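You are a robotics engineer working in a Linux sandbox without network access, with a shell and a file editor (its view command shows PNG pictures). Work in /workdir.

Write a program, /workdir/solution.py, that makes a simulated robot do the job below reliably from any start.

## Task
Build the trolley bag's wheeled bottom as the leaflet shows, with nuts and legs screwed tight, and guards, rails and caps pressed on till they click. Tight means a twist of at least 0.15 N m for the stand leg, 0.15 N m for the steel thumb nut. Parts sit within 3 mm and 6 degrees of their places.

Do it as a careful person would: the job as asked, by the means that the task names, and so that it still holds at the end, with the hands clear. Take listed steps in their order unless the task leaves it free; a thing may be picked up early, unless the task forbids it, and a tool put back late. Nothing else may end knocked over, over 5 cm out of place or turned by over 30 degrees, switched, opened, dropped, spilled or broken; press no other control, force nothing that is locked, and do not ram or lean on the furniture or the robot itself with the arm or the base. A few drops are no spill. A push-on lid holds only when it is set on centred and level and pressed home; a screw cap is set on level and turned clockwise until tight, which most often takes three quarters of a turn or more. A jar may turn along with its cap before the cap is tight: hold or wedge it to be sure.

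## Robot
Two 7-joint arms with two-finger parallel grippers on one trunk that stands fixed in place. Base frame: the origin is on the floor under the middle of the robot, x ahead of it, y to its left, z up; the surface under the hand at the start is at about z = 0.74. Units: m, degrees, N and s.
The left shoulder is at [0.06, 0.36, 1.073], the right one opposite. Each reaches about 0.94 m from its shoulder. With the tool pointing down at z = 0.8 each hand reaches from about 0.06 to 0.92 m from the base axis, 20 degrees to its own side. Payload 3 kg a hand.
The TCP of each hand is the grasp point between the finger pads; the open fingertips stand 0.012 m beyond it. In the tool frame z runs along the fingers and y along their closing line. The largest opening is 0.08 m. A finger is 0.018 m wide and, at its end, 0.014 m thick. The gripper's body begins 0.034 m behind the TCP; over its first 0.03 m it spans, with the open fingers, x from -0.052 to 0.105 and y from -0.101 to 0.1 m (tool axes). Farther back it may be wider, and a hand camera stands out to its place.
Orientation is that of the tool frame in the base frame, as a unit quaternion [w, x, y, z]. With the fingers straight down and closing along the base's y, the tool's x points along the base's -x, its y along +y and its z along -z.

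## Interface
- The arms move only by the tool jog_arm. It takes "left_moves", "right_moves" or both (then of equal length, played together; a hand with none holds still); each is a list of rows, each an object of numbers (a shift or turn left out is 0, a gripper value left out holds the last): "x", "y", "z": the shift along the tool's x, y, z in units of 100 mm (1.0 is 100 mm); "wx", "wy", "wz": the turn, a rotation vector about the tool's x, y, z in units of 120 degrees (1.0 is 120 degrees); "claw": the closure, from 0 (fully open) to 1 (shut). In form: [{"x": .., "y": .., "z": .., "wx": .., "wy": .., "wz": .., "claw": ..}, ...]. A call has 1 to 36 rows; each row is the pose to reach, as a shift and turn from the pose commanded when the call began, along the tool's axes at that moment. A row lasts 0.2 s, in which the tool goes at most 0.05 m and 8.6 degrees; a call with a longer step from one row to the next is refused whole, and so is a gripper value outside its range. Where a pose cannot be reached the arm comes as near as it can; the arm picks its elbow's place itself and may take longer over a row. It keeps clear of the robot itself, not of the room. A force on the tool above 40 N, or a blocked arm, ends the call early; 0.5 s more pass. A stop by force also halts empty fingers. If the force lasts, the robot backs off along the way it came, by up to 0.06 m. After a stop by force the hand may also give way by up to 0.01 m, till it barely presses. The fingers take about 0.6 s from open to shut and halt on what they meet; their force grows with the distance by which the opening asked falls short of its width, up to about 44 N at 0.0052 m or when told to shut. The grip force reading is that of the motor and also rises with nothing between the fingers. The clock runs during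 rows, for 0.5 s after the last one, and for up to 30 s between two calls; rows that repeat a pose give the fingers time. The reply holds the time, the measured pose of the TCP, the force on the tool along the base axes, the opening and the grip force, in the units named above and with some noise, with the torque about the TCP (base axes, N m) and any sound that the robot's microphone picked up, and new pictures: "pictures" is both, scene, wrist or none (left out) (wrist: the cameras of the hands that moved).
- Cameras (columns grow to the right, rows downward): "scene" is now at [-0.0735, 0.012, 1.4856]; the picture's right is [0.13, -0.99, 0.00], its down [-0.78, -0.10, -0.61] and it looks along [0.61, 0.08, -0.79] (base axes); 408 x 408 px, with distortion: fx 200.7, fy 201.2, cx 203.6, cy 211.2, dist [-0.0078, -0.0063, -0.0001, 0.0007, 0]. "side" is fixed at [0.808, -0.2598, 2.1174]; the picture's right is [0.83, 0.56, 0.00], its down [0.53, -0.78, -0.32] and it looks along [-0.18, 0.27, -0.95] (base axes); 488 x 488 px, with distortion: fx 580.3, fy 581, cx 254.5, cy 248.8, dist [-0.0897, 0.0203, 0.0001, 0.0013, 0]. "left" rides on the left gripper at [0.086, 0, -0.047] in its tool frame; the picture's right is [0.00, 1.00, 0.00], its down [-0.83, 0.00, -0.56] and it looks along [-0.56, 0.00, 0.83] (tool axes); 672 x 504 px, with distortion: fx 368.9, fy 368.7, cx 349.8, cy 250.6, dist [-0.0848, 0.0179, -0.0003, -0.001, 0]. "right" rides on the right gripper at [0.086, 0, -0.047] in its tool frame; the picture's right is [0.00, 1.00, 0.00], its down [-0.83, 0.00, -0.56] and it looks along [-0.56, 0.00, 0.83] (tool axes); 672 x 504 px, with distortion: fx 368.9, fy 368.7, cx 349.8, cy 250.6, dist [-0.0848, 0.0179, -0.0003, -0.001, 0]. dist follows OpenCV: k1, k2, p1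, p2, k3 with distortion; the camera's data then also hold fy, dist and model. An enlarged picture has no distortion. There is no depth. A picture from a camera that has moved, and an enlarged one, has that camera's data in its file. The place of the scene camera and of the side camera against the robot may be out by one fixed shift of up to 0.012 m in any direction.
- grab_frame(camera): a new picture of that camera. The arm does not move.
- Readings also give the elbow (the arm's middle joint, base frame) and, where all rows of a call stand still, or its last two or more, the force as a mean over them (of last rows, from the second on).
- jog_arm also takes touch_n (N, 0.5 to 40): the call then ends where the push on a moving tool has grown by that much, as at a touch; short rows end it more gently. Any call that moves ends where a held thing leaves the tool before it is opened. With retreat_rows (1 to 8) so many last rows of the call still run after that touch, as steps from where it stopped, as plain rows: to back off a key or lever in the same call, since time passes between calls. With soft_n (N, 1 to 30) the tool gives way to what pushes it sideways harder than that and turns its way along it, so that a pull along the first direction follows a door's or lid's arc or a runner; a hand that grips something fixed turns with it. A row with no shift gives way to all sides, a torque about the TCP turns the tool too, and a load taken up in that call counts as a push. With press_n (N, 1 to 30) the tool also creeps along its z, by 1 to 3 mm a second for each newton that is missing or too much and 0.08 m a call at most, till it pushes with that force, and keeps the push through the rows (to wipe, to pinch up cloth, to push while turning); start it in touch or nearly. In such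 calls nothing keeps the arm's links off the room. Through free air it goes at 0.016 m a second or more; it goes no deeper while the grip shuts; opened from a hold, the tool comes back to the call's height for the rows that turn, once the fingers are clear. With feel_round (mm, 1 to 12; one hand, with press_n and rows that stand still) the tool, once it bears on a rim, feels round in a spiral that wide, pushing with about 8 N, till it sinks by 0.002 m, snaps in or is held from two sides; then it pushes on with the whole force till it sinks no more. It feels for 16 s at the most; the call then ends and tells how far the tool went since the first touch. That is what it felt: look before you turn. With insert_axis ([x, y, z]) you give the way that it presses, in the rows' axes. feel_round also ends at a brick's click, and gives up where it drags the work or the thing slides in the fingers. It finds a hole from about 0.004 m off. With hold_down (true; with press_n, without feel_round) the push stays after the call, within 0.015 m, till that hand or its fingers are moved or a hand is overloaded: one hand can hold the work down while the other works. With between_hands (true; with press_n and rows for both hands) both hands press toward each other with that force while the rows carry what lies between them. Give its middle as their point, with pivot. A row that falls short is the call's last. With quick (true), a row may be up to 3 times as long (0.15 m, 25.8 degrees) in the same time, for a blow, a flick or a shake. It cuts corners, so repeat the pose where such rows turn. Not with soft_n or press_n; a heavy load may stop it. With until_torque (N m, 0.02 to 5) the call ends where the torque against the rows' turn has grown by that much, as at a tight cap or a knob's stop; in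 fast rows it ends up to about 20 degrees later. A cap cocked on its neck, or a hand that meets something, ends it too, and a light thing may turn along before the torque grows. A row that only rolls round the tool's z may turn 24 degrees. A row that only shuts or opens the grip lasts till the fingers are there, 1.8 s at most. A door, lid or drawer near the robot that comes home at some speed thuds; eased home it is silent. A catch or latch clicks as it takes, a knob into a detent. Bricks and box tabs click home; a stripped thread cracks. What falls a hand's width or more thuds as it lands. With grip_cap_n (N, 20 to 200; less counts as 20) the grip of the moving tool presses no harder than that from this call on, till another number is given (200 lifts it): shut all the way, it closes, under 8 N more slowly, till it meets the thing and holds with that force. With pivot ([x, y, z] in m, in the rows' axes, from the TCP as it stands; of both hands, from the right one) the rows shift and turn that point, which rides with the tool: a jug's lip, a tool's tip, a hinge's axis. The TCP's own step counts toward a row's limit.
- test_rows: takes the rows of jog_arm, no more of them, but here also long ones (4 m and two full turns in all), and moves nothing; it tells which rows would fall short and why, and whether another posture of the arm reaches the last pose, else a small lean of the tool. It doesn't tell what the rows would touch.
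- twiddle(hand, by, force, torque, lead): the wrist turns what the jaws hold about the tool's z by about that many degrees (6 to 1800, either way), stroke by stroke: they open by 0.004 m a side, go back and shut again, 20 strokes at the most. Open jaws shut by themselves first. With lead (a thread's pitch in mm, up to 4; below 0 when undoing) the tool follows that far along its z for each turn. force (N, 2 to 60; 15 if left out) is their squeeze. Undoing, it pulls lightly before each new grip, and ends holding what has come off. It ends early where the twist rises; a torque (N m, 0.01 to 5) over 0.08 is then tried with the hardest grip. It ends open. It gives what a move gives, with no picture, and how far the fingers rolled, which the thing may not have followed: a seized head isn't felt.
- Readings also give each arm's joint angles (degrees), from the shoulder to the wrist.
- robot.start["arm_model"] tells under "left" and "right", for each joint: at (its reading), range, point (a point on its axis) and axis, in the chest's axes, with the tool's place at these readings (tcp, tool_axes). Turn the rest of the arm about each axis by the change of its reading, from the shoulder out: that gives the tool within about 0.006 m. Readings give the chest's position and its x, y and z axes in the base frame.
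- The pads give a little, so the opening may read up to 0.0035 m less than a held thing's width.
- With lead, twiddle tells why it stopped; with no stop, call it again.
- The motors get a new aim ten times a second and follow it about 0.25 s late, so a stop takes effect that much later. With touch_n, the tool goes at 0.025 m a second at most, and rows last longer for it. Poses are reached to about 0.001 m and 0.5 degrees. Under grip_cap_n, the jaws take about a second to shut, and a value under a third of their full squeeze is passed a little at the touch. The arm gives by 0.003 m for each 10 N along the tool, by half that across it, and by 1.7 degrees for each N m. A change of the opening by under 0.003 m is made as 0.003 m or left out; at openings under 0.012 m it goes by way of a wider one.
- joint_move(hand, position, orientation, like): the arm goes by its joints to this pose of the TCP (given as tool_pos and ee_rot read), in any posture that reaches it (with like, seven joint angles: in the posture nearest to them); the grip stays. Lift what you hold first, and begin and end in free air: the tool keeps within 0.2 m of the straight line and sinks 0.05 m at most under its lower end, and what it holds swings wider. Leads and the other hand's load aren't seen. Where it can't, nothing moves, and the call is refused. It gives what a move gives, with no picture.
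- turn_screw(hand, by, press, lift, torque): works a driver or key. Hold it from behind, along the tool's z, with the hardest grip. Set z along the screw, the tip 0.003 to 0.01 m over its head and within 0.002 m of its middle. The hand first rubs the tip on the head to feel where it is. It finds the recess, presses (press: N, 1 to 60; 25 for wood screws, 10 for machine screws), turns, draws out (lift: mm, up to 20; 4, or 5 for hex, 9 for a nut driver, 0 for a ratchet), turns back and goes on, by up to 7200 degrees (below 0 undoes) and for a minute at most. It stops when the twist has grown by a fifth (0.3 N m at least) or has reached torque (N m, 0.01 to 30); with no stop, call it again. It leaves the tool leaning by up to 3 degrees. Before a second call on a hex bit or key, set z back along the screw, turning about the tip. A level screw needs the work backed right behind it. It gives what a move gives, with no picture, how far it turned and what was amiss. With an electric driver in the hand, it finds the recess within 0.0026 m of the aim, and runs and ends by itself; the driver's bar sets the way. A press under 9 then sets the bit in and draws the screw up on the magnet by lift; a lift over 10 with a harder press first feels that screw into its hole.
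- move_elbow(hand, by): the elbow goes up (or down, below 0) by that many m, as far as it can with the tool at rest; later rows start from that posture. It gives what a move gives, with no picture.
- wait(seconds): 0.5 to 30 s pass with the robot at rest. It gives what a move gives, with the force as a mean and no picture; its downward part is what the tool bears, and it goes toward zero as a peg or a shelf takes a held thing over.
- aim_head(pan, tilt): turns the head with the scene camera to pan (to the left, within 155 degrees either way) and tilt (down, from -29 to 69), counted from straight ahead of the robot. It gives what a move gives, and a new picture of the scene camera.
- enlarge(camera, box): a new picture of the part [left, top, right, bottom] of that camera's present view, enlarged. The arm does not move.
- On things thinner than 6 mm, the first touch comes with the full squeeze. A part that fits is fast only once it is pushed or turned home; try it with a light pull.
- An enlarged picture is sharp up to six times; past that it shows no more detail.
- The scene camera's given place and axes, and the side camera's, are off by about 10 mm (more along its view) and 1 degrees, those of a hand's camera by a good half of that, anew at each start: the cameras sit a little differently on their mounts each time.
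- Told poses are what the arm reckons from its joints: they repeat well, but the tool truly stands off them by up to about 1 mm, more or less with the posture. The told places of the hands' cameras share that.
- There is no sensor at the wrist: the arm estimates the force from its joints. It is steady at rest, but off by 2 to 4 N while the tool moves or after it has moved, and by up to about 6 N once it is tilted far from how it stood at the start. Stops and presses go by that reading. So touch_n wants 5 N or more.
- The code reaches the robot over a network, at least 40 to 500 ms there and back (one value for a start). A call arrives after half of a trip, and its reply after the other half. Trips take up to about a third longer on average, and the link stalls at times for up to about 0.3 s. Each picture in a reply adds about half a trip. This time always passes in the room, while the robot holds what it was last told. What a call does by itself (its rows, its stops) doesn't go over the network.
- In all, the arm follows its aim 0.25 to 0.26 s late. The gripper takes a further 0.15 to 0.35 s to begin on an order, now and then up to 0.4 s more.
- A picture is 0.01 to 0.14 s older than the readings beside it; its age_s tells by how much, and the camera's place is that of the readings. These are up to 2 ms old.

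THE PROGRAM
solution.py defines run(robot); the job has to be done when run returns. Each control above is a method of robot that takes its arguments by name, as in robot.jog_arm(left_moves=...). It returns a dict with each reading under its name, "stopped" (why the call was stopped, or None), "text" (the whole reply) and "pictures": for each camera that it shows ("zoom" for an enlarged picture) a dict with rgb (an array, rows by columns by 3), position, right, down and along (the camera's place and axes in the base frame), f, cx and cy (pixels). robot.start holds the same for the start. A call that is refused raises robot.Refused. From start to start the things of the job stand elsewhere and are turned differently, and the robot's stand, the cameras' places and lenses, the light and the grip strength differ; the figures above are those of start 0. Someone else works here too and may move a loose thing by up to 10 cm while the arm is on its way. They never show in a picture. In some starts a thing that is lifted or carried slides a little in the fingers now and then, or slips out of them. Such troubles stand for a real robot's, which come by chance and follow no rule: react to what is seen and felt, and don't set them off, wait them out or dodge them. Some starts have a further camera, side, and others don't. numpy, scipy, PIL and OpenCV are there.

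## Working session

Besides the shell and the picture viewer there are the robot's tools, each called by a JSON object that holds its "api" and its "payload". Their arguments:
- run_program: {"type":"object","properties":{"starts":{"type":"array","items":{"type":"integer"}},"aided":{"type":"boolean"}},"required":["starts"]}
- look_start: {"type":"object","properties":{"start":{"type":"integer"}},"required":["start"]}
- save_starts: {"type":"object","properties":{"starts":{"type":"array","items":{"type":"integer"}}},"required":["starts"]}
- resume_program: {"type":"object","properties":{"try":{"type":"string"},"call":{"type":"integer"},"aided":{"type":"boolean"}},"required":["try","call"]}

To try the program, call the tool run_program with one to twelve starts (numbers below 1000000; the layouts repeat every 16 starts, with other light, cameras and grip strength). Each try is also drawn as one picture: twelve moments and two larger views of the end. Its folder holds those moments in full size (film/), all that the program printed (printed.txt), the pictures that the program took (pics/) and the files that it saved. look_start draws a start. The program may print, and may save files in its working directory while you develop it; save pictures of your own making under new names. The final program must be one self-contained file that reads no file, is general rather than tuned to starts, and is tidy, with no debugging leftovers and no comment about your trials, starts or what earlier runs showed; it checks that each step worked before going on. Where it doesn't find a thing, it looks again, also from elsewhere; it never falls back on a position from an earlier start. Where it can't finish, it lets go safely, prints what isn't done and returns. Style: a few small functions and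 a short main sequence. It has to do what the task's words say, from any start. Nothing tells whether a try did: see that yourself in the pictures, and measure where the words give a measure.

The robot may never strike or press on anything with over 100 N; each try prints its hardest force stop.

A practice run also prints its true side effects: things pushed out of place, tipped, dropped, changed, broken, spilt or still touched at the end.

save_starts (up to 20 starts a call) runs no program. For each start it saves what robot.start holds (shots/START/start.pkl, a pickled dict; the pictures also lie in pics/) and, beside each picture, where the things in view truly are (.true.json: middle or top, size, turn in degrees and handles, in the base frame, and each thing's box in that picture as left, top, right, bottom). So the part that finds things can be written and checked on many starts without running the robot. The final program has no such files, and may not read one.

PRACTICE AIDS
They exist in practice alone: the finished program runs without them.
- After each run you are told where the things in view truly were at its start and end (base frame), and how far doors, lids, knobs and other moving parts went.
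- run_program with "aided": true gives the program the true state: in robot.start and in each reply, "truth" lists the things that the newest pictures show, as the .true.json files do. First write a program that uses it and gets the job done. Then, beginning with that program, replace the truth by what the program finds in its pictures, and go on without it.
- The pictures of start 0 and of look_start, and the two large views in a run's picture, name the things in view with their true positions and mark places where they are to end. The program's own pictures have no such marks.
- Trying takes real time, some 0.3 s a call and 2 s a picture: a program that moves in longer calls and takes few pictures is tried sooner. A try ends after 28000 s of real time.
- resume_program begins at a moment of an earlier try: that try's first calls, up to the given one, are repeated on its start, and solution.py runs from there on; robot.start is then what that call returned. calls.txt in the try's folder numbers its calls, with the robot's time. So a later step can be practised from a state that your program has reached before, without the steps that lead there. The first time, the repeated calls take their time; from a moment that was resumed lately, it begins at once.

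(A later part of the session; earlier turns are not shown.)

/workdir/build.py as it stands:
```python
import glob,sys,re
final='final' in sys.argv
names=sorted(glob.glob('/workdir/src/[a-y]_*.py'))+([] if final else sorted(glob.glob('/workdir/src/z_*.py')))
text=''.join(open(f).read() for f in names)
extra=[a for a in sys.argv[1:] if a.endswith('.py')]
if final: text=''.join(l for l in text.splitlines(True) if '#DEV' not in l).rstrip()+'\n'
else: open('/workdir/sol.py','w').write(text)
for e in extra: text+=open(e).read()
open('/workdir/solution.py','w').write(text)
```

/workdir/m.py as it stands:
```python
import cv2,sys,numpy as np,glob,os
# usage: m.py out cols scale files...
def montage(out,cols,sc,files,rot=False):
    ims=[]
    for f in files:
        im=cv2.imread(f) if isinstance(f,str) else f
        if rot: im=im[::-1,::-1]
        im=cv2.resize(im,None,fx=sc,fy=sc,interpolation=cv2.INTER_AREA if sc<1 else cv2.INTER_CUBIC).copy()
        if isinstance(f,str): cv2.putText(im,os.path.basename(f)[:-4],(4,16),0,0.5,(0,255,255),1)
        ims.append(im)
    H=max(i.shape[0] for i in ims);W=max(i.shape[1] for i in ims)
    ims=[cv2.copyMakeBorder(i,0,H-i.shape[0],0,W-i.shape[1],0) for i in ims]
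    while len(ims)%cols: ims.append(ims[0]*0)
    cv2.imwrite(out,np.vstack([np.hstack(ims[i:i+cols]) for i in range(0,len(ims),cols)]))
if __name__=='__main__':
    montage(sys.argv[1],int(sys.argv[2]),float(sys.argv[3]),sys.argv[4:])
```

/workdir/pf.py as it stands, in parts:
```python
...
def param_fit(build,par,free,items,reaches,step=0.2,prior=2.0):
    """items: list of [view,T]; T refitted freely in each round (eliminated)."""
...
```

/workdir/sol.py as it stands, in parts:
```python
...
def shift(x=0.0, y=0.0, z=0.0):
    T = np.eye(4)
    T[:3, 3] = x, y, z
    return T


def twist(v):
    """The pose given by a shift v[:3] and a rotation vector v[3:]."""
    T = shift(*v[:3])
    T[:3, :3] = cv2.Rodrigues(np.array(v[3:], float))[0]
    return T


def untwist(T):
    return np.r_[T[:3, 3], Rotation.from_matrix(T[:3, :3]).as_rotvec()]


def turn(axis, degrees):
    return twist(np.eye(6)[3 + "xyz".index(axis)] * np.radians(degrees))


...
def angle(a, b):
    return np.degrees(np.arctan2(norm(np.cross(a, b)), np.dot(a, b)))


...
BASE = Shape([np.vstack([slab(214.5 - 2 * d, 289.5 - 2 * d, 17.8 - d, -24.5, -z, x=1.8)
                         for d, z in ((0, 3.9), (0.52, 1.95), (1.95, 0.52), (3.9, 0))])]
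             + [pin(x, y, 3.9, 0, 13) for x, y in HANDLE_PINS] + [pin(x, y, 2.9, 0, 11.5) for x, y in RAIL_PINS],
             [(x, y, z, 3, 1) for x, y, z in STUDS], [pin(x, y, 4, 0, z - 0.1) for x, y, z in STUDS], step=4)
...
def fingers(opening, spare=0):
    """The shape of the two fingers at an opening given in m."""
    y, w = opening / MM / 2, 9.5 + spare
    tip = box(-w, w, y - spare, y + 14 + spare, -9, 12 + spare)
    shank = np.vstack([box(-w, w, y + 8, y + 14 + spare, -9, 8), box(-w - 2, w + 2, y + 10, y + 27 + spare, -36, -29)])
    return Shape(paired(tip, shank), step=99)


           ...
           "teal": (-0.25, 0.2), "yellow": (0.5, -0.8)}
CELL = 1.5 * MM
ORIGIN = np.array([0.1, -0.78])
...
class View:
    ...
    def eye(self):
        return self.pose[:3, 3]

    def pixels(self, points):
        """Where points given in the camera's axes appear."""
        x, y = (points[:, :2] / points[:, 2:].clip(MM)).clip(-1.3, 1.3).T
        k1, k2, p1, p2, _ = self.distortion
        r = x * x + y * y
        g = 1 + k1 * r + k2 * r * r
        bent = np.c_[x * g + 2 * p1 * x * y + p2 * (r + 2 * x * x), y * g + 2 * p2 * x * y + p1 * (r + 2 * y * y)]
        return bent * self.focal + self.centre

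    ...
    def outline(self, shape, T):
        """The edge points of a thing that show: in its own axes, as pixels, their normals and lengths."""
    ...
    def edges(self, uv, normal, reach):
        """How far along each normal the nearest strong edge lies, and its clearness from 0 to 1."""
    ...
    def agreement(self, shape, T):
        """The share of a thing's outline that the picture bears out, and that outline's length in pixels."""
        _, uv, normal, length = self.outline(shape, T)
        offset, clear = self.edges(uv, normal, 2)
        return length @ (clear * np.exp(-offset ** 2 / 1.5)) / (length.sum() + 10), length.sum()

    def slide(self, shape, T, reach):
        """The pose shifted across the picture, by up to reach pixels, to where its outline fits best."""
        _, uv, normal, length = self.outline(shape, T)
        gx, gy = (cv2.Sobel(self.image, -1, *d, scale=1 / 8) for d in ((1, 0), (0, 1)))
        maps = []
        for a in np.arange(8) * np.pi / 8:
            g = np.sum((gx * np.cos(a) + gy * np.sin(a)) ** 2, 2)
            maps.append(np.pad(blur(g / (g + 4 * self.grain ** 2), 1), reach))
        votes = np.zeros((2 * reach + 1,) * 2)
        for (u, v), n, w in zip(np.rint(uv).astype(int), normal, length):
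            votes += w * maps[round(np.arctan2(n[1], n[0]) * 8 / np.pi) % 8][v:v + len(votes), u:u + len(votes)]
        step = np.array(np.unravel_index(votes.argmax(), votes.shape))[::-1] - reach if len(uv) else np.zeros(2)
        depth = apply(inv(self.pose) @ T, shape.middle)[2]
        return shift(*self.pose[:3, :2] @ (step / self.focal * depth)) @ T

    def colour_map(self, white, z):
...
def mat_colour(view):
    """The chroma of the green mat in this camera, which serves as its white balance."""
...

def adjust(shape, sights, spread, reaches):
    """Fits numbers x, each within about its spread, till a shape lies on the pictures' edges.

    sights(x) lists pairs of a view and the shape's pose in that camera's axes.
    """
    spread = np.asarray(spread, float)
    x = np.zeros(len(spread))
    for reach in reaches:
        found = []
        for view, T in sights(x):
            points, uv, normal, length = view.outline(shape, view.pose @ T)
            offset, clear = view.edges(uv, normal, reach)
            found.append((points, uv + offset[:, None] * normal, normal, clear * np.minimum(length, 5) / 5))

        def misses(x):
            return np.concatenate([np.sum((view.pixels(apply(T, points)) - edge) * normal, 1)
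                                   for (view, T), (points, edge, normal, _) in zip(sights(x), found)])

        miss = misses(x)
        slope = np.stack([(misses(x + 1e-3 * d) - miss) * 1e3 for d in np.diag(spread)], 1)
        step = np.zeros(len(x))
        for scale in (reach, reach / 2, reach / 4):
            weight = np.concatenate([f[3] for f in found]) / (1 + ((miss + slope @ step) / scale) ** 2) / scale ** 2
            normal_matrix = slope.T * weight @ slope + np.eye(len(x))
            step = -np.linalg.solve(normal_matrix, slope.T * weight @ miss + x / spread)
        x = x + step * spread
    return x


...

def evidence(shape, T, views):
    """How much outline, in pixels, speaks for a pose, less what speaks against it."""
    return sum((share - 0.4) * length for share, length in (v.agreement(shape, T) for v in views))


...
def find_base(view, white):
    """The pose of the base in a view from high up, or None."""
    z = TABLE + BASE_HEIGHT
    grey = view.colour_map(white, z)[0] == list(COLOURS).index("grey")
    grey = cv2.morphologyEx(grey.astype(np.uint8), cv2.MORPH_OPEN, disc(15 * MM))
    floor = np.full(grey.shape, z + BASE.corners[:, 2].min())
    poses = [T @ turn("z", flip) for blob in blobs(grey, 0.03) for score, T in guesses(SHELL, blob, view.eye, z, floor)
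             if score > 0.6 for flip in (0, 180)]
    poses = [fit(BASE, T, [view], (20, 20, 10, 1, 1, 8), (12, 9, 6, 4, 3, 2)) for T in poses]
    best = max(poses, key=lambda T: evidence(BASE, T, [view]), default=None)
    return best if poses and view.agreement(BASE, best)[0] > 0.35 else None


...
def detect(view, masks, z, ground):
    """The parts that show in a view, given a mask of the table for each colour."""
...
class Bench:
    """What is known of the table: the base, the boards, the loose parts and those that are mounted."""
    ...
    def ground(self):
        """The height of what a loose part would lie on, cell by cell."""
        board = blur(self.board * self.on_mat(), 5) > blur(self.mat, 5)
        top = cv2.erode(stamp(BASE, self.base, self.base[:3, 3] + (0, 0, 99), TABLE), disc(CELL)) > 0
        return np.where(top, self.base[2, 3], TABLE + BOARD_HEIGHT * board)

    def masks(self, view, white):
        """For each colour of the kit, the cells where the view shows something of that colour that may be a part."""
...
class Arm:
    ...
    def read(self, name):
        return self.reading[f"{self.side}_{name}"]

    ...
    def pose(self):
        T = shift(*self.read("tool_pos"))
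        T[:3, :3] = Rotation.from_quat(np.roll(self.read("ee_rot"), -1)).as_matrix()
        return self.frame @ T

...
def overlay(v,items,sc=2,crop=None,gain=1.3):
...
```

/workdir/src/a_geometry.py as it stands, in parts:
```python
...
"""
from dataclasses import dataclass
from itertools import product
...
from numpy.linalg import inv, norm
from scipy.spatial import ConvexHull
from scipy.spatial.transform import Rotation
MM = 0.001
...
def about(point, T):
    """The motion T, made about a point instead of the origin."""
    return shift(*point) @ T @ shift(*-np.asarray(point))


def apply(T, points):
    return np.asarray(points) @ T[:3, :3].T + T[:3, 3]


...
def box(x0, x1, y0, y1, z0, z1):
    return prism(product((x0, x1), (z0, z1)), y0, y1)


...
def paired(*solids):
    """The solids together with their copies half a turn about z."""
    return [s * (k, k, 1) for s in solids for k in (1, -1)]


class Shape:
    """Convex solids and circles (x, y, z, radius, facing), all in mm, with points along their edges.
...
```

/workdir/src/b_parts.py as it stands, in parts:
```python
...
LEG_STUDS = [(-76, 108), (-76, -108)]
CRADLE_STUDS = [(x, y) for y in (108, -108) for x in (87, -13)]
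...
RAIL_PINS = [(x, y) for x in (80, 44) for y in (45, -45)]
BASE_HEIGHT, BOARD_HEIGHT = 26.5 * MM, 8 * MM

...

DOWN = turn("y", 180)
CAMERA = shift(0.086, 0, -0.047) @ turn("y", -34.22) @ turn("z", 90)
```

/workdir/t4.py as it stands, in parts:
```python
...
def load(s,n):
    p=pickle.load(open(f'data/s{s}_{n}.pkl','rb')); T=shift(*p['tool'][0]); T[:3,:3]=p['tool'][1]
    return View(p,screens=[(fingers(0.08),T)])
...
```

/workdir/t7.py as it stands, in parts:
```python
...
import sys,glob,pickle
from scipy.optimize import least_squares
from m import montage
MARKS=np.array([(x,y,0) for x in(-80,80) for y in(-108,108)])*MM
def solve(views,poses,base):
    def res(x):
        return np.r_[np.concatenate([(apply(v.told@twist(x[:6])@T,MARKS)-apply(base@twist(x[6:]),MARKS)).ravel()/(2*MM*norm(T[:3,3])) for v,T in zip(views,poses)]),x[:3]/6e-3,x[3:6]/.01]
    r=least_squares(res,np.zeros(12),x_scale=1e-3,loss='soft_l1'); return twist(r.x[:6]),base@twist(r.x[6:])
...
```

```bash
cd /workdir && cat > t11.py <<'E'
from sol import *
import sys,glob,pickle
from m import montage
def calib(V,base):
    def sights(x): 
        out=[]
        for v in seen:
            v.pose=v.told@E@twist(x[:6]); out.append((v,inv(v.pose)@base@twist(x[6:])))
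        return out
    E=np.eye(4); base=shift(*base[:3,3])@turn('z',np.degrees(np.arctan2(base[1,0],base[0,0])))
    for k in range(2,len(V)+1):
        seen=V[:k]
        x=adjust(BASE,sights,[.006]*3+[.01]*3+[.01]*3+[1e-5,1e-5,.02],(10,7,5,3,2))
        E,base=E@twist(x[:6]),base@twist(x[6:])
    return E,base
out={}; old=pickle.load(open('cal9.pkl','rb')); ims=[]
for s,side in old:
    V=[v for v in map(reload,sorted(glob.glob(f'runs/009_start{s}/p0*.pkl'))) if v.p['side']==side and v.p['tag'] in('high','cal')]
    for v in V: v.screens=[(fingers(0.08,4),v.tool)]
    base=find_base(V[0],mat_colour(V[0]))
    for idx in ([0,1,2,3,4,5,6,7],[0,1,2,5,7],[0,2,1,5]):
        E,b=calib([V[i] for i in idx],base)
        print(s,side,(untwist(E)[:3]*1e3).round(1),np.degrees(untwist(E)[3:]).round(2),(b[:3,3]*1e3).round(1),end=' | ')
        if len(idx)==8: out[s,side]=E,b
    print()
    ims.append(cv2.resize(V[5].rgb[350:500,90:240,::-1],None,fx=2,fy=2,interpolation=cv2.INTER_CUBIC))
pickle.dump(out,open('cal9b.pkl','wb')); montage('v/a.png',5,1,ims)
E
time python3 t11.py
```

```text
0 right [  2.   11.7 -16.6] [ 0.09 -0.45 -1.06] [582.8 129.9 779.8] | 0 right [-2.1  6.4  3.9] [-0.3   0.03 -2.24] [587.4 132.5 759.2] | 0 right [ 1.1 -2.6 -9.4] [ 0.02 -0.47 -0.92] [576.1 122.5 767.2] | 
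4 left [ 2.2 -4.8 -3.7] [-0.76  0.1  -0.02] [628.  -78.8 768. ] | 4 left [ 2.2 -5.1 -3.6] [-0.81  0.09  0.01] [628.  -78.8 767.8] | 4 left [ 2.  -4.6 -5.2] [-0.8   0.13 -0.12] [627.9 -78.9 769.6] | 
4 right [ -5.3   1.8 -11.7] [-0.69 -0.31 -0.34] [628.9 -79.2 767.4] | 4 right [ -5.2   1.8 -11.8] [-0.68 -0.31 -0.36] [628.9 -79.3 767.4] | 4 right [ -5.5   1.3 -10.4] [-0.7  -0.32 -0.22] [628.9 -79.5 765.9] | 
6 left [-8.5  1.6  3.8] [-0.59 -0.12  0.59] [727.4 120.7 768.3] | 6 left [-8.5  1.3  3.8] [-0.65 -0.12  0.56] [727.4 120.6 768.2] | 6 left [-8.5  1.5  3. ] [-0.64 -0.14  0.58] [727.3 120.5 769.1] | 
6 right [-5.3  2.5  3.2] [ 0.48 -0.82  0.08] [727.  121.5 767.5] | 6 right [ 1.4 -0.2  1.2] [ 0.59 -0.78 -0.09] [719.8 124.8 766.6] | 6 right [ 3.6 -1.2 -3.4] [ 0.68 -0.72 -0.49] [718.3 129.  766.1] | 
8 left [  2.1  -3.4 -11.5] [-0.14  0.96  0.7 ] [627.9  69.3 768.9] | 8 left [  2.   -3.3 -11.6] [-0.12  0.97  0.7 ] [627.9  69.4 768.9] | 8 left [-14.7  -7.9  -8.7] [-0.41  0.8   1.06] [617.6  54.7 765.6] | 
8 right [-2.  -6.2  4.5] [ 0.48  0.94 -0.01] [626.8  69.8 767.1] | 8 right [ 1.  -1.3  9.8] [ 0.28  0.94 -0.16] [631.4  77.1 767.4] | 8 right [3.5 7.6 5.5] [0.58 0.89 0.04] [634.3  81.7 770.5] | 
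9 right [-12.8  -2.1 -12.3] [-0.62 -0.3   1.4 ] [493.2  58.3 767.2] | 9 right [-12.6  -1.8  -4.4] [-0.4  -0.31  0.99] [493.8  58.3 758.4] | 9 right [  7.1  -4.4 -14.2] [-0.52 -0.16  0.35] [476.8  70.4 767.9] | 
13 left [-1.6  0.5  0. ] [-0.64  0.15 -0.59] [627.4 -30.3 765. ] | 13 left [-1.6  0.7 -0.6] [-0.65  0.17 -0.59] [627.4 -30.2 765.8] | 13 left [-1.4  0.5 -0.7] [-0.68  0.1  -0.42] [627.2 -30.3 765.8] | 
13 right [-1.5  1.3 15.7] [ 0.07 -0.08  0.12] [626.9 -28.3 766.9] | 13 right [-1.6  1.5 15.6] [ 0.11 -0.06  0.08] [626.9 -28.4 766.9] | 13 right [-1.6  2.  14.3] [ 0.13 -0.   -0.24] [626.7 -28.2 768.2] | 
real	0m20.115s
user	0m21.043s
sys	0m0.431s
```

View /workdir/v/a.png

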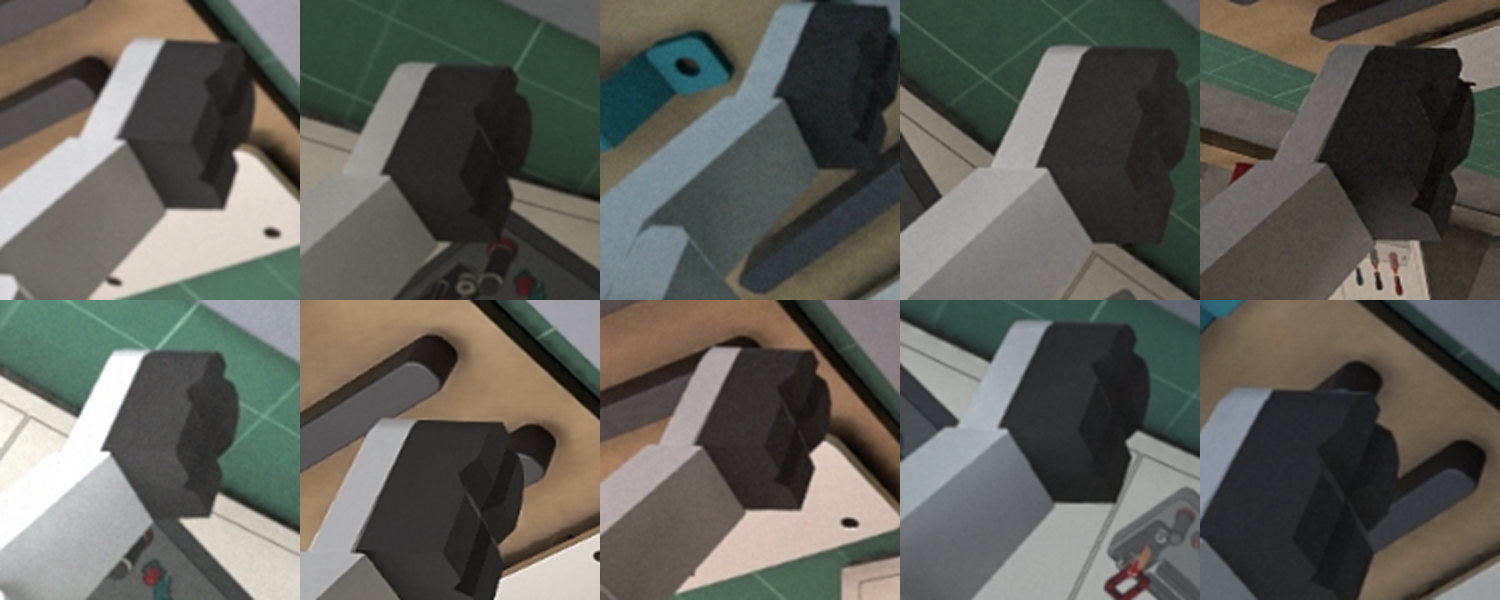

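```bash
cd /workdir && cat > t12.py <<'E'
from pf import *
import glob,pickle
from m import montage
cal=pickle.load(open('cal9.pkl','rb'))
def build(p):
    return Shape(paired(box(-p['w'],p['w'],40+p['y0'],40+p['y1'],p['z0'],p['z1'])),step=1)
par=dict(w=9,y0=0,y1=9.5,z0=-8,z1=10)
items=[]
for (s,side),(E,base) in list(cal.items()):
    V=[v for v in map(reload,sorted(glob.glob(f'runs/009_start{s}/p0*.pkl'))) if v.p['side']==side and v.p['tag']=='cal']
    for v in V: v.told=CAMERA; v.pose=CAMERA@E
    items.append([V,np.eye(4),(1,1,1,.01,.01,.01)])
par=param_fit(build,par,list(par),items,(8,6,4,3,3,2,2))
for k,(V,T,_) in zip(cal,items): print(k,(T[:3,3]*1e3).round(2),round(cal[k][1][2,3]*1e3,1))
sh=build(par)
montage('v/a.png',3,1,[overlay(V[4],[(sh,T)],3)[1050:,280:720] for V,T,_ in items[:6]])
E
python3 t12.py | tail -11
```

```text
rms 0.44 w=8.63 y0=0.18 y1=9.73 z0=-7.60 z1=10.25
(0, 'right') [-0.35 -0.08  0.6 ] 767.7
(4, 'left') [-0.37  0.02  0.48] 768.3
(4, 'right') [-0.29  0.13  0.04] 767.4
(6, 'left') [-0.08  0.15 -0.23] 768.4
(6, 'right') [ 0.36 -0.02  1.62] 766.3
(8, 'left') [-0.29 -0.21  0.14] 769.1
(8, 'right') [-0.04  0.06  0.61] 767.1
(9, 'right') [-0.36 -0.09  0.46] 766.9
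(13, 'left') [-0.08  0.34  1.72] 766.2
(13, 'right') [-0.24 -0.1   0.28] 767.0
```

View /workdir/v/a.png

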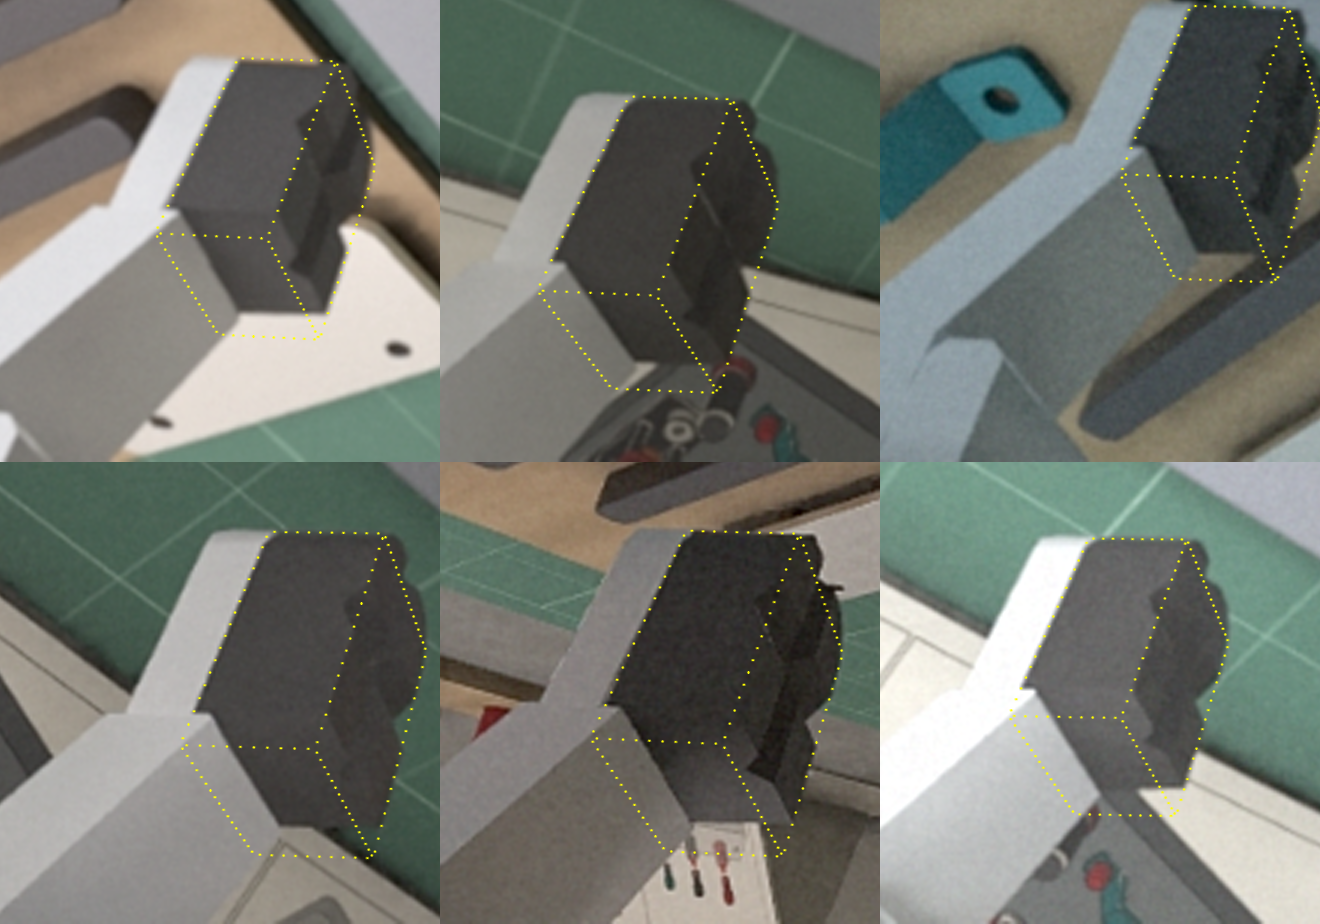

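```bash
cd /workdir && sed -i 's/par=dict(w=9,y0=0,y1=9.5,z0=-8,z1=10)/par=dict(w=8.7,y0=0.2,y1=9.5,z0=-5,z1=10.7)/; s/(8,6,4,3,3,2,2)/(6,5,4,3,3,2,2,2)/' t12.py && python3 t12.py | tail -11
```

```text
rms 0.42 w=8.76 y0=0.36 y1=9.86 z0=-4.35 z1=10.97
(0, 'right') [-0.7  -0.05 -0.39] 767.7
(4, 'left') [-0.73  0.02 -0.14] 768.3
(4, 'right') [-0.67  0.15 -0.4 ] 767.4
(6, 'left') [-0.43  0.18 -0.84] 768.4
(6, 'right') [ 0.01 -0.02  1.07] 766.3
(8, 'left') [-0.66 -0.19 -0.41] 769.1
(8, 'right') [-0.41  0.06  0.01] 767.1
(9, 'right') [-0.75 -0.11 -0.1 ] 766.9
(13, 'left') [-0.44  0.34  1.22] 766.2
(13, 'right') [-0.56 -0.09 -0.34] 767.0
```

```bash
cd /workdir && python3 - <<'E'
s=open('src/c_vision.py').read()
i=s.index('def adjust'); j=s.index('def evidence')
s=s[:i]+'''def adjust(sights, spread, reaches):
    """Fits numbers x, each within about its spread, till shapes lie on the pictures' edges.

    sights(x) lists triples of a view, a shape and that shape's pose in the camera's axes.
    """
    spread = np.asarray(spread, float)
    x = np.zeros(len(spread))
    for reach in reaches:
        found = []
        for view, shape, T in sights(x):
            points, uv, normal, length = view.outline(shape, view.pose @ T)
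            offset, clear = view.edges(uv, normal, reach)
            found.append((points, uv + offset[:, None] * normal, normal, clear * np.minimum(length, 5) / 5))

        def misses(x):
            return np.concatenate([np.sum((view.pixels(apply(T, points)) - edge) * normal, 1)
                                   for (view, _, T), (points, edge, normal, _) in zip(sights(x), found)])

        miss = misses(x)
        slope = np.stack([(misses(x + 1e-3 * d) - miss) * 1e3 for d in np.diag(spread)], 1)
        step = np.zeros(len(x))
        for scale in (reach, reach / 2, reach / 4):
            weight = np.concatenate([f[3] for f in found]) / (1 + ((miss + slope @ step) / scale) ** 2) / scale ** 2
            step = -np.linalg.solve(slope.T * weight @ slope + np.eye(len(x)), slope.T * weight @ miss + x / spread)
        x = x + step * spread
    return x


def fit(shape, T, views, spread, reaches=(5, 4, 3, 2, 2)):
    """The pose near T that matches the views best; spread: mm along, then degrees about, the bench's axes."""
    middle = apply(T, shape.middle)

    def moved(x):
        return about(middle, twist(x)) @ T

    spread = np.r_[np.array(spread[:3]) * MM, np.radians(spread[3:])] + 1e-6
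    return moved(adjust(lambda x: [(v, shape, inv(v.pose) @ moved(x)) for v in views], spread, reaches))


def levelled(T):
    """The nearest pose whose z axis is upright."""
    return shift(*T[:3, 3]) @ turn("z", np.degrees(np.arctan2(T[1, 0] - T[0, 1], T[0, 0] + T[1, 1])))


def hand_eye(views, base):
    """The error of a hand camera's mount, and the base's pose, from views of the base and the open fingers."""
    marks = np.array([(*p, 0) for p in LEG_STUDS + CRADLE_STUDS]) * MM
    x, seen, base = np.zeros(12), [], levelled(base)
    spread = np.array([0.006] * 3 + [0.01] * 3 + [0.02] * 3 + [1e-5, 1e-5, 0.05])

    def misses(x):
        rows = [(apply(v.told @ twist(x[:6]) @ T, marks) - apply(base @ twist(x[6:]), marks)) / norm(T[:3, 3]) / 0.002
                for v, T in seen]
        return np.r_[np.ravel(rows), x / spread]

    for view in views:
        view.pose = view.told @ twist(x[:6])
        T = fit(BASE, view.slide(BASE, base @ twist(x[6:]), 30), [view], (10, 10, 10, 0.7, 0.7, 2), (12, 9, 6, 4, 3, 2))
        seen.append((view, inv(view.pose) @ T))
        x = least_squares(misses, x, x_scale=spread, loss="soft_l1").x

    def sights(d):
        error = twist(x[:6] + d[:6])
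        return ([(v, BASE, inv(v.told @ error) @ base @ twist(x[6:] + d[6:])) for v in views]
                + [(v.unscreened(), PADS, inv(CAMERA @ error)) for v in views])

    x = x + adjust(sights, spread, (6, 4, 3, 2, 2))
    return twist(x[:6]), base @ twist(x[6:])


'''+s[j:]
s=s.replace('''    def pixels(self, points):''','''    def unscreened(self):
        view = copy(self)
        view.screens = []
        return view

    def pixels(self, points):''')
open('src/c_vision.py','w').write(s)
s=open('src/a_geometry.py').read()
s=s.replace("from dataclasses","from copy import copy\nfrom dataclasses").replace("from scipy.spatial import Conv","from scipy.optimize import least_squares\nfrom scipy.spatial import Conv"); open('src/a_geometry.py','w').write(s)
s=open('src/b_parts.py').read()
s=s.replace('DOWN = turn','PADS = Shape([box(-9.35, 8.15, 40.3 * k, 49.85 * k, -4.7, 10.65) for k in (1, -1)], step=1)\nDOWN = turn'); open('src/b_parts.py','w').write(s)
E
python3 build.py; cat > t11.py <<'E'
from sol import *
import sys,glob,pickle
out={}; old=pickle.load(open('cal9.pkl','rb'))
for s,side in old:
    V=[v for v in map(reload,sorted(glob.glob(f'runs/009_start{s}/p0*.pkl'))) if v.p['side']==side and v.p['tag'] in('high','cal')]
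    for v in V: v.screens=[(fingers(0.08,4),v.tool)]
    base=find_base(V[0],mat_colour(V[0])); print(s,side[0],end=' ')
    for idx in ([1,2,3,4,5,6,7],[1,2,5,7],[2,3,5,7]):
        E,b=hand_eye([V[i] for i in idx],base)
        print((untwist(E)[:3]*1e3).round(1),np.degrees(untwist(E)[3:]).round(2),(b[:3,3]*1e3).round(1),end=' | ')
        if len(idx)==7: out[s,side]=E,b
    print()
pickle.dump(out,open('cal9b.pkl','wb'))
E
time python3 t11.py
```

```text
0 r [ 1.1 -2.2 -9.8] [ 0.06 -0.5  -0.56] [576.2 122.4 767.7] | [ 1.2 -2.2 -9.8] [ 0.06 -0.55 -0.53] [576.2 122.4 767.7] | [ 1.2 -2.1 -9.8] [ 0.08 -0.55 -0.54] [576.3 122.4 767.6] | 
4 l [ 2.1 -4.5 -4.1] [-0.74  0.11  0.04] [628.  -78.9 768.4] | [ 2.1 -4.6 -4.1] [-0.75  0.1   0.05] [628.  -78.8 768.3] | [ 2.1 -4.6 -4.1] [-0.75  0.1   0.03] [628.  -78.8 768.4] | 
4 r [ -5.4   1.8 -11.6] [-0.68 -0.33 -0.14] [629.  -79.4 767.3] | [ -5.4   1.8 -11.6] [-0.67 -0.34 -0.14] [628.9 -79.4 767.3] | [ -5.3   1.8 -11.6] [-0.68 -0.35 -0.1 ] [629.  -79.4 767.4] | 
6 l [-8.8  1.6  4.2] [-0.56 -0.04  0.5 ] [727.5 120.7 767.9] | [-8.8  1.6  4.2] [-0.58 -0.03  0.48] [727.6 120.7 767.9] | [-8.8  1.6  4.2] [-0.57 -0.04  0.51] [727.5 120.6 767.9] | 
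6 r [ 1.3 -6.2  8.9] [ 0.4  -1.49  0.29] [723.8 124.2 757.6] | [-7.4 -7.4  9.9] [ 0.3  -0.31 -0.35] [726.  121.3 756.3] | [ 19.6   4.7 -14.6] [ 1.   -1.67  1.41] [701.5 115.4 770.7] | 
8 l [  2.2  -3.2 -11.6] [-0.09  0.97  0.56] [627.9  69.4 769. ] | [  2.1  -3.1 -11.5] [-0.08  1.    0.56] [627.9  69.5 769. ] | [  2.1  -3.2 -11.6] [-0.09  0.99  0.55] [627.9  69.4 769. ] | 
8 r [-2.  -5.8  4.3] [0.55 0.94 0.08] [626.9  69.8 767.4] | [-1.9 -5.7  4.4] [0.54 0.92 0.17] [627.   69.8 767.3] | [-2.4 -5.8  4.3] [ 0.55  1.07 -0.08] [626.7  69.8 767.4] | 
9 r [  6.6  -5.  -13.4] [-0.58 -0.1   0.44] [476.7  70.3 767.1] | [  6.7  -4.9 -13.4] [-0.59 -0.12  0.5 ] [476.8  70.2 767.1] | [  6.6  -5.  -13.5] [-0.6  -0.08  0.44] [476.7  70.2 767.2] | 
13 l [-1.3  2.2 -2.4] [-0.55  0.01 -0.16] [627.3 -30.6 767.7] | [-1.5  2.3 -2.5] [-0.49  0.08 -0.17] [627.2 -30.3 767.7] | [-1.4  2.3 -2.5] [-0.46  0.04 -0.19] [627.4 -30.3 767.6] | 
13 r [-1.4  1.4 15.7] [ 0.09 -0.12  0.24] [627.  -28.4 766.9] | [-1.3  1.4 15.7] [ 0.09 -0.15  0.26] [627.1 -28.4 766.9] | [-1.3  1.4 15.6] [ 0.09 -0.15  0.26] [627.  -28.4 767. ] | 
real	0m27.369s
user	0m28.139s
sys	0m0.572s
```

```bash
cd /workdir && cat > t13.py <<'E'
from sol import *
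import sys,glob,pickle
from m import montage
V=[v for v in map(reload,sorted(glob.glob(f'runs/009_start6/p0*.pkl'))) if v.p['side']=='right' and v.p['tag'] in('high','cal')]
for v in V: v.screens=[(fingers(0.08,4),v.tool)]
base=find_base(V[0],mat_colour(V[0])); print(untwist(base))
v=V[1]; base=levelled(base); S=v.slide(BASE,base,30); T=fit(BASE, S, [v], (10, 10, 10, 0.7, 0.7, 2), (12, 9, 6, 4, 3, 2))
print(untwist(S),untwist(T),v.agreement(BASE,T))
montage('v/a.png',2,1,[overlay(v,[(BASE,S)],1),overlay(v,[(BASE,T)],1)])
E
python3 t13.py
```

```text
[0.73141516 0.13914808 0.76211002 0.02693984 0.03405093 0.01726032]
[0.721967   0.12449146 0.75110416 0.         0.         0.01726303] [ 0.72243096  0.12768616  0.76645185  0.01549659 -0.01002762  0.01227106] (0.6032043680621536, 1505.9858740550253)
```

View /workdir/v/a.png

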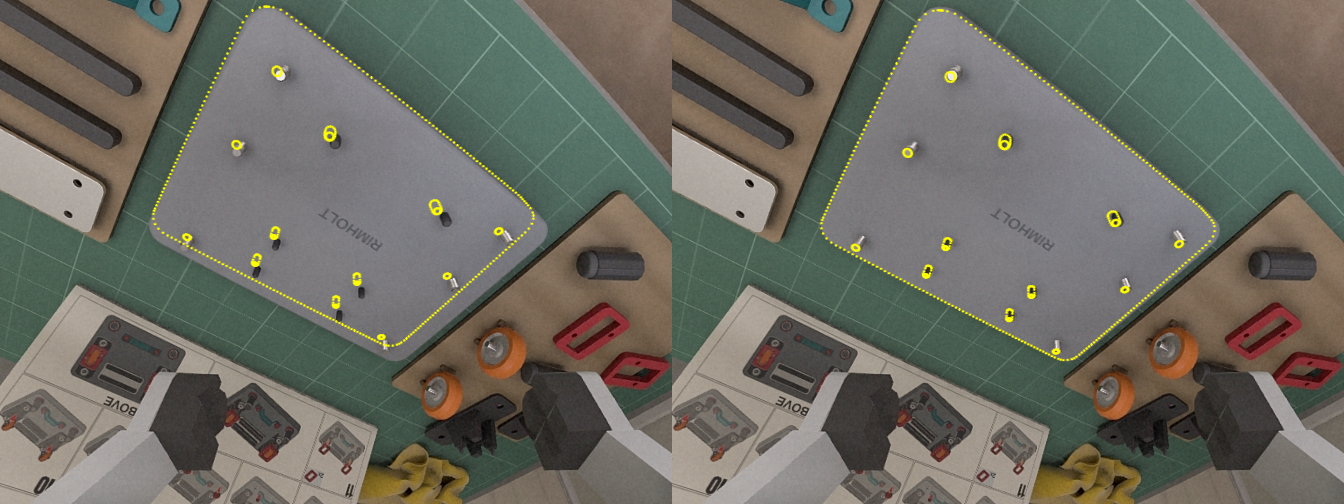

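```bash
cd /workdir && python3 - <<'E'
s=open('src/c_vision.py').read()
s=s.replace('''    def slide(self, shape, T, reach):
        """The pose shifted across the picture, by up to reach pixels, to where its outline fits best."""''','''    def slide(self, shape, T, reach, across=(0, 0, 1)):
        """The pose shifted in a plane, by up to reach pixels, to where its outline fits best."""''')
s=s.replace('''        depth = apply(inv(self.pose) @ T, shape.middle)[2]
        return shift(*self.pose[:3, :2] @ (step / self.focal * depth)) @ T
''','''        sight = apply(T, shape.middle) - self.eye
        moved = sight + self.pose[:3, :2] @ (step / self.focal) * (sight @ self.pose[:3, 2])
        return shift(*moved * (sight @ across) / (moved @ across) - sight) @ T
''')
s=s.replace("(10, 10, 10, 0.7, 0.7, 2), (12, 9, 6, 4, 3, 2))","(10, 10, 10, 0.7, 0.7, 2), WIDE)").replace("(20, 20, 10, 1, 1, 8), (12, 9, 6, 4, 3, 2))","(20, 20, 10, 0.5, 0.5, 8), WIDE)")
s=s.replace("CELL = 1.5 * MM","WIDE = (14, 12, 9, 6, 4, 3, 2, 2)\nCELL = 1.5 * MM")
open('src/c_vision.py','w').write(s)
s=open('src/b_parts.py').read()
s=s.replace("26.5 * MM, 8","27.6 * MM, 8"); open('src/b_parts.py','w').write(s)
E
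python3 build.py; python3 t11.py | cut -c1-135
cat > t14.py <<'E'
from sol import *
import sys,glob,pickle,json,time
cal=pickle.load(open('cal9b.pkl','rb'))
for (s,side),(E,base) in cal.items():
    V=[v for v in map(reload,sorted(glob.glob(f'runs/009_start{s}/p0*.pkl'))) if v.p['side']==side and v.p['tag'] in('survey',)]
    for v in V: v.screens=[(fingers(0.08,2),v.tool)]; v.pose=v.told@E
    b=Bench(base); w=mat_colour(V[0]); [b.masks(v,w) for v in V]
    P=[detect(v,b.masks(v,w),b.LEVEL,b.ground()) for v in V]
    print(s,side,end=' ')
    for p in P[0]:
        if p.kind.name in('guard','plate','handle','cradle') and any(q.kind is p.kind and norm(q.middle-p.middle)<.01 for q in P[1]):
            T=fit(p.shape,p.pose,V,(4,4,4,3,3,3)); print(p.kind.name,round((T[2,3]-base[2,3])*1e3,1),round(angle(T[:3,2],(0,0,1)),1),end=', ')
    print()
E
python3 t14.py
```

```text
0 r [ 1.1 -2.2 -9.8] [ 0.06 -0.5  -0.56] [576.2 122.4 767.7] | [ 1.2 -2.2 -9.8] [ 0.06 -0.55 -0.54] [576.2 122.4 767.7] | [ 1.2 -2.1 -9
4 l [ 2.1 -4.5 -4.1] [-0.74  0.11  0.04] [628.  -78.9 768.4] | [ 2.2 -4.6 -4.1] [-0.75  0.1   0.05] [628.  -78.8 768.3] | [ 2.1 -4.6 -4
4 r [ -5.4   1.8 -11.5] [-0.68 -0.32 -0.14] [629.  -79.4 767.3] | [ -5.4   1.8 -11.6] [-0.67 -0.34 -0.14] [628.9 -79.4 767.3] | [ -5.3 
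6 l [-8.8  1.6  4.2] [-0.56 -0.04  0.5 ] [727.5 120.7 767.9] | [-8.8  1.6  4.2] [-0.58 -0.02  0.48] [727.6 120.7 767.9] | [-8.8  1.6  4
6 r [-5.2  2.6  3. ] [ 0.48 -0.86  0.15] [727.  121.5 767.7] | [-5.3  2.6  3. ] [ 0.51 -0.83  0.1 ] [726.9 121.4 767.8] | [ -1.2 -14.  
8 l [  2.2  -3.2 -11.6] [-0.09  0.97  0.56] [627.9  69.4 769. ] | [  2.1  -3.1 -11.5] [-0.08  1.    0.56] [627.9  69.5 769. ] | [  2.1 
8 r [-2.  -5.8  4.3] [0.55 0.94 0.08] [626.9  69.8 767.4] | [-1.9 -5.7  4.4] [0.54 0.92 0.17] [627.   69.8 767.3] | [-2.4 -5.8  4.3] [ 
9 r [  6.6  -5.  -13.4] [-0.58 -0.1   0.44] [476.7  70.3 767.2] | [  6.7  -5.  -13.4] [-0.59 -0.12  0.51] [476.8  70.2 767.1] | [  6.6 
13 l [-1.3  2.2 -2.4] [-0.55  0.01 -0.16] [627.3 -30.6 767.7] | [-1.5  2.3 -2.5] [-0.49  0.08 -0.17] [627.2 -30.3 767.7] | [-1.4  2.3 -
13 r [-1.4  1.4 15.7] [ 0.09 -0.12  0.24] [627.  -28.4 766.9] | [-1.3  1.4 15.7] [ 0.08 -0.15  0.26] [627.1 -28.4 766.9] | [-1.3  1.4 1
0 right plate -12.5 1.3, handle -20.3 1.0, 
4 left cradle -19.5 0.2, cradle -19.1 0.3, guard -19.9 0.9, guard -19.7 2.2, 
4 right plate -12.9 1.1, handle -20.6 1.3, 
6 left cradle -19.7 0.2, cradle -18.7 0.4, guard -19.5 0.7, guard -19.5 0.9, 
6 right plate -13.0 0.2, handle -21.0 2.2, 
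8 left cradle -18.8 0.3, guard -19.1 0.4, guard -19.1 1.4, 
8 right plate -12.9 0.4, handle -19.8 0.8, 
9 right plate -12.3 0.7, handle -20.4 0.4, 
13 left cradle -19.5 0.3, cradle -18.8 0.5, guard -19.7 0.6, guard -20.0 4.8, 
13 right plate -12.3 0.5, handle -20.6 1.4, 
```

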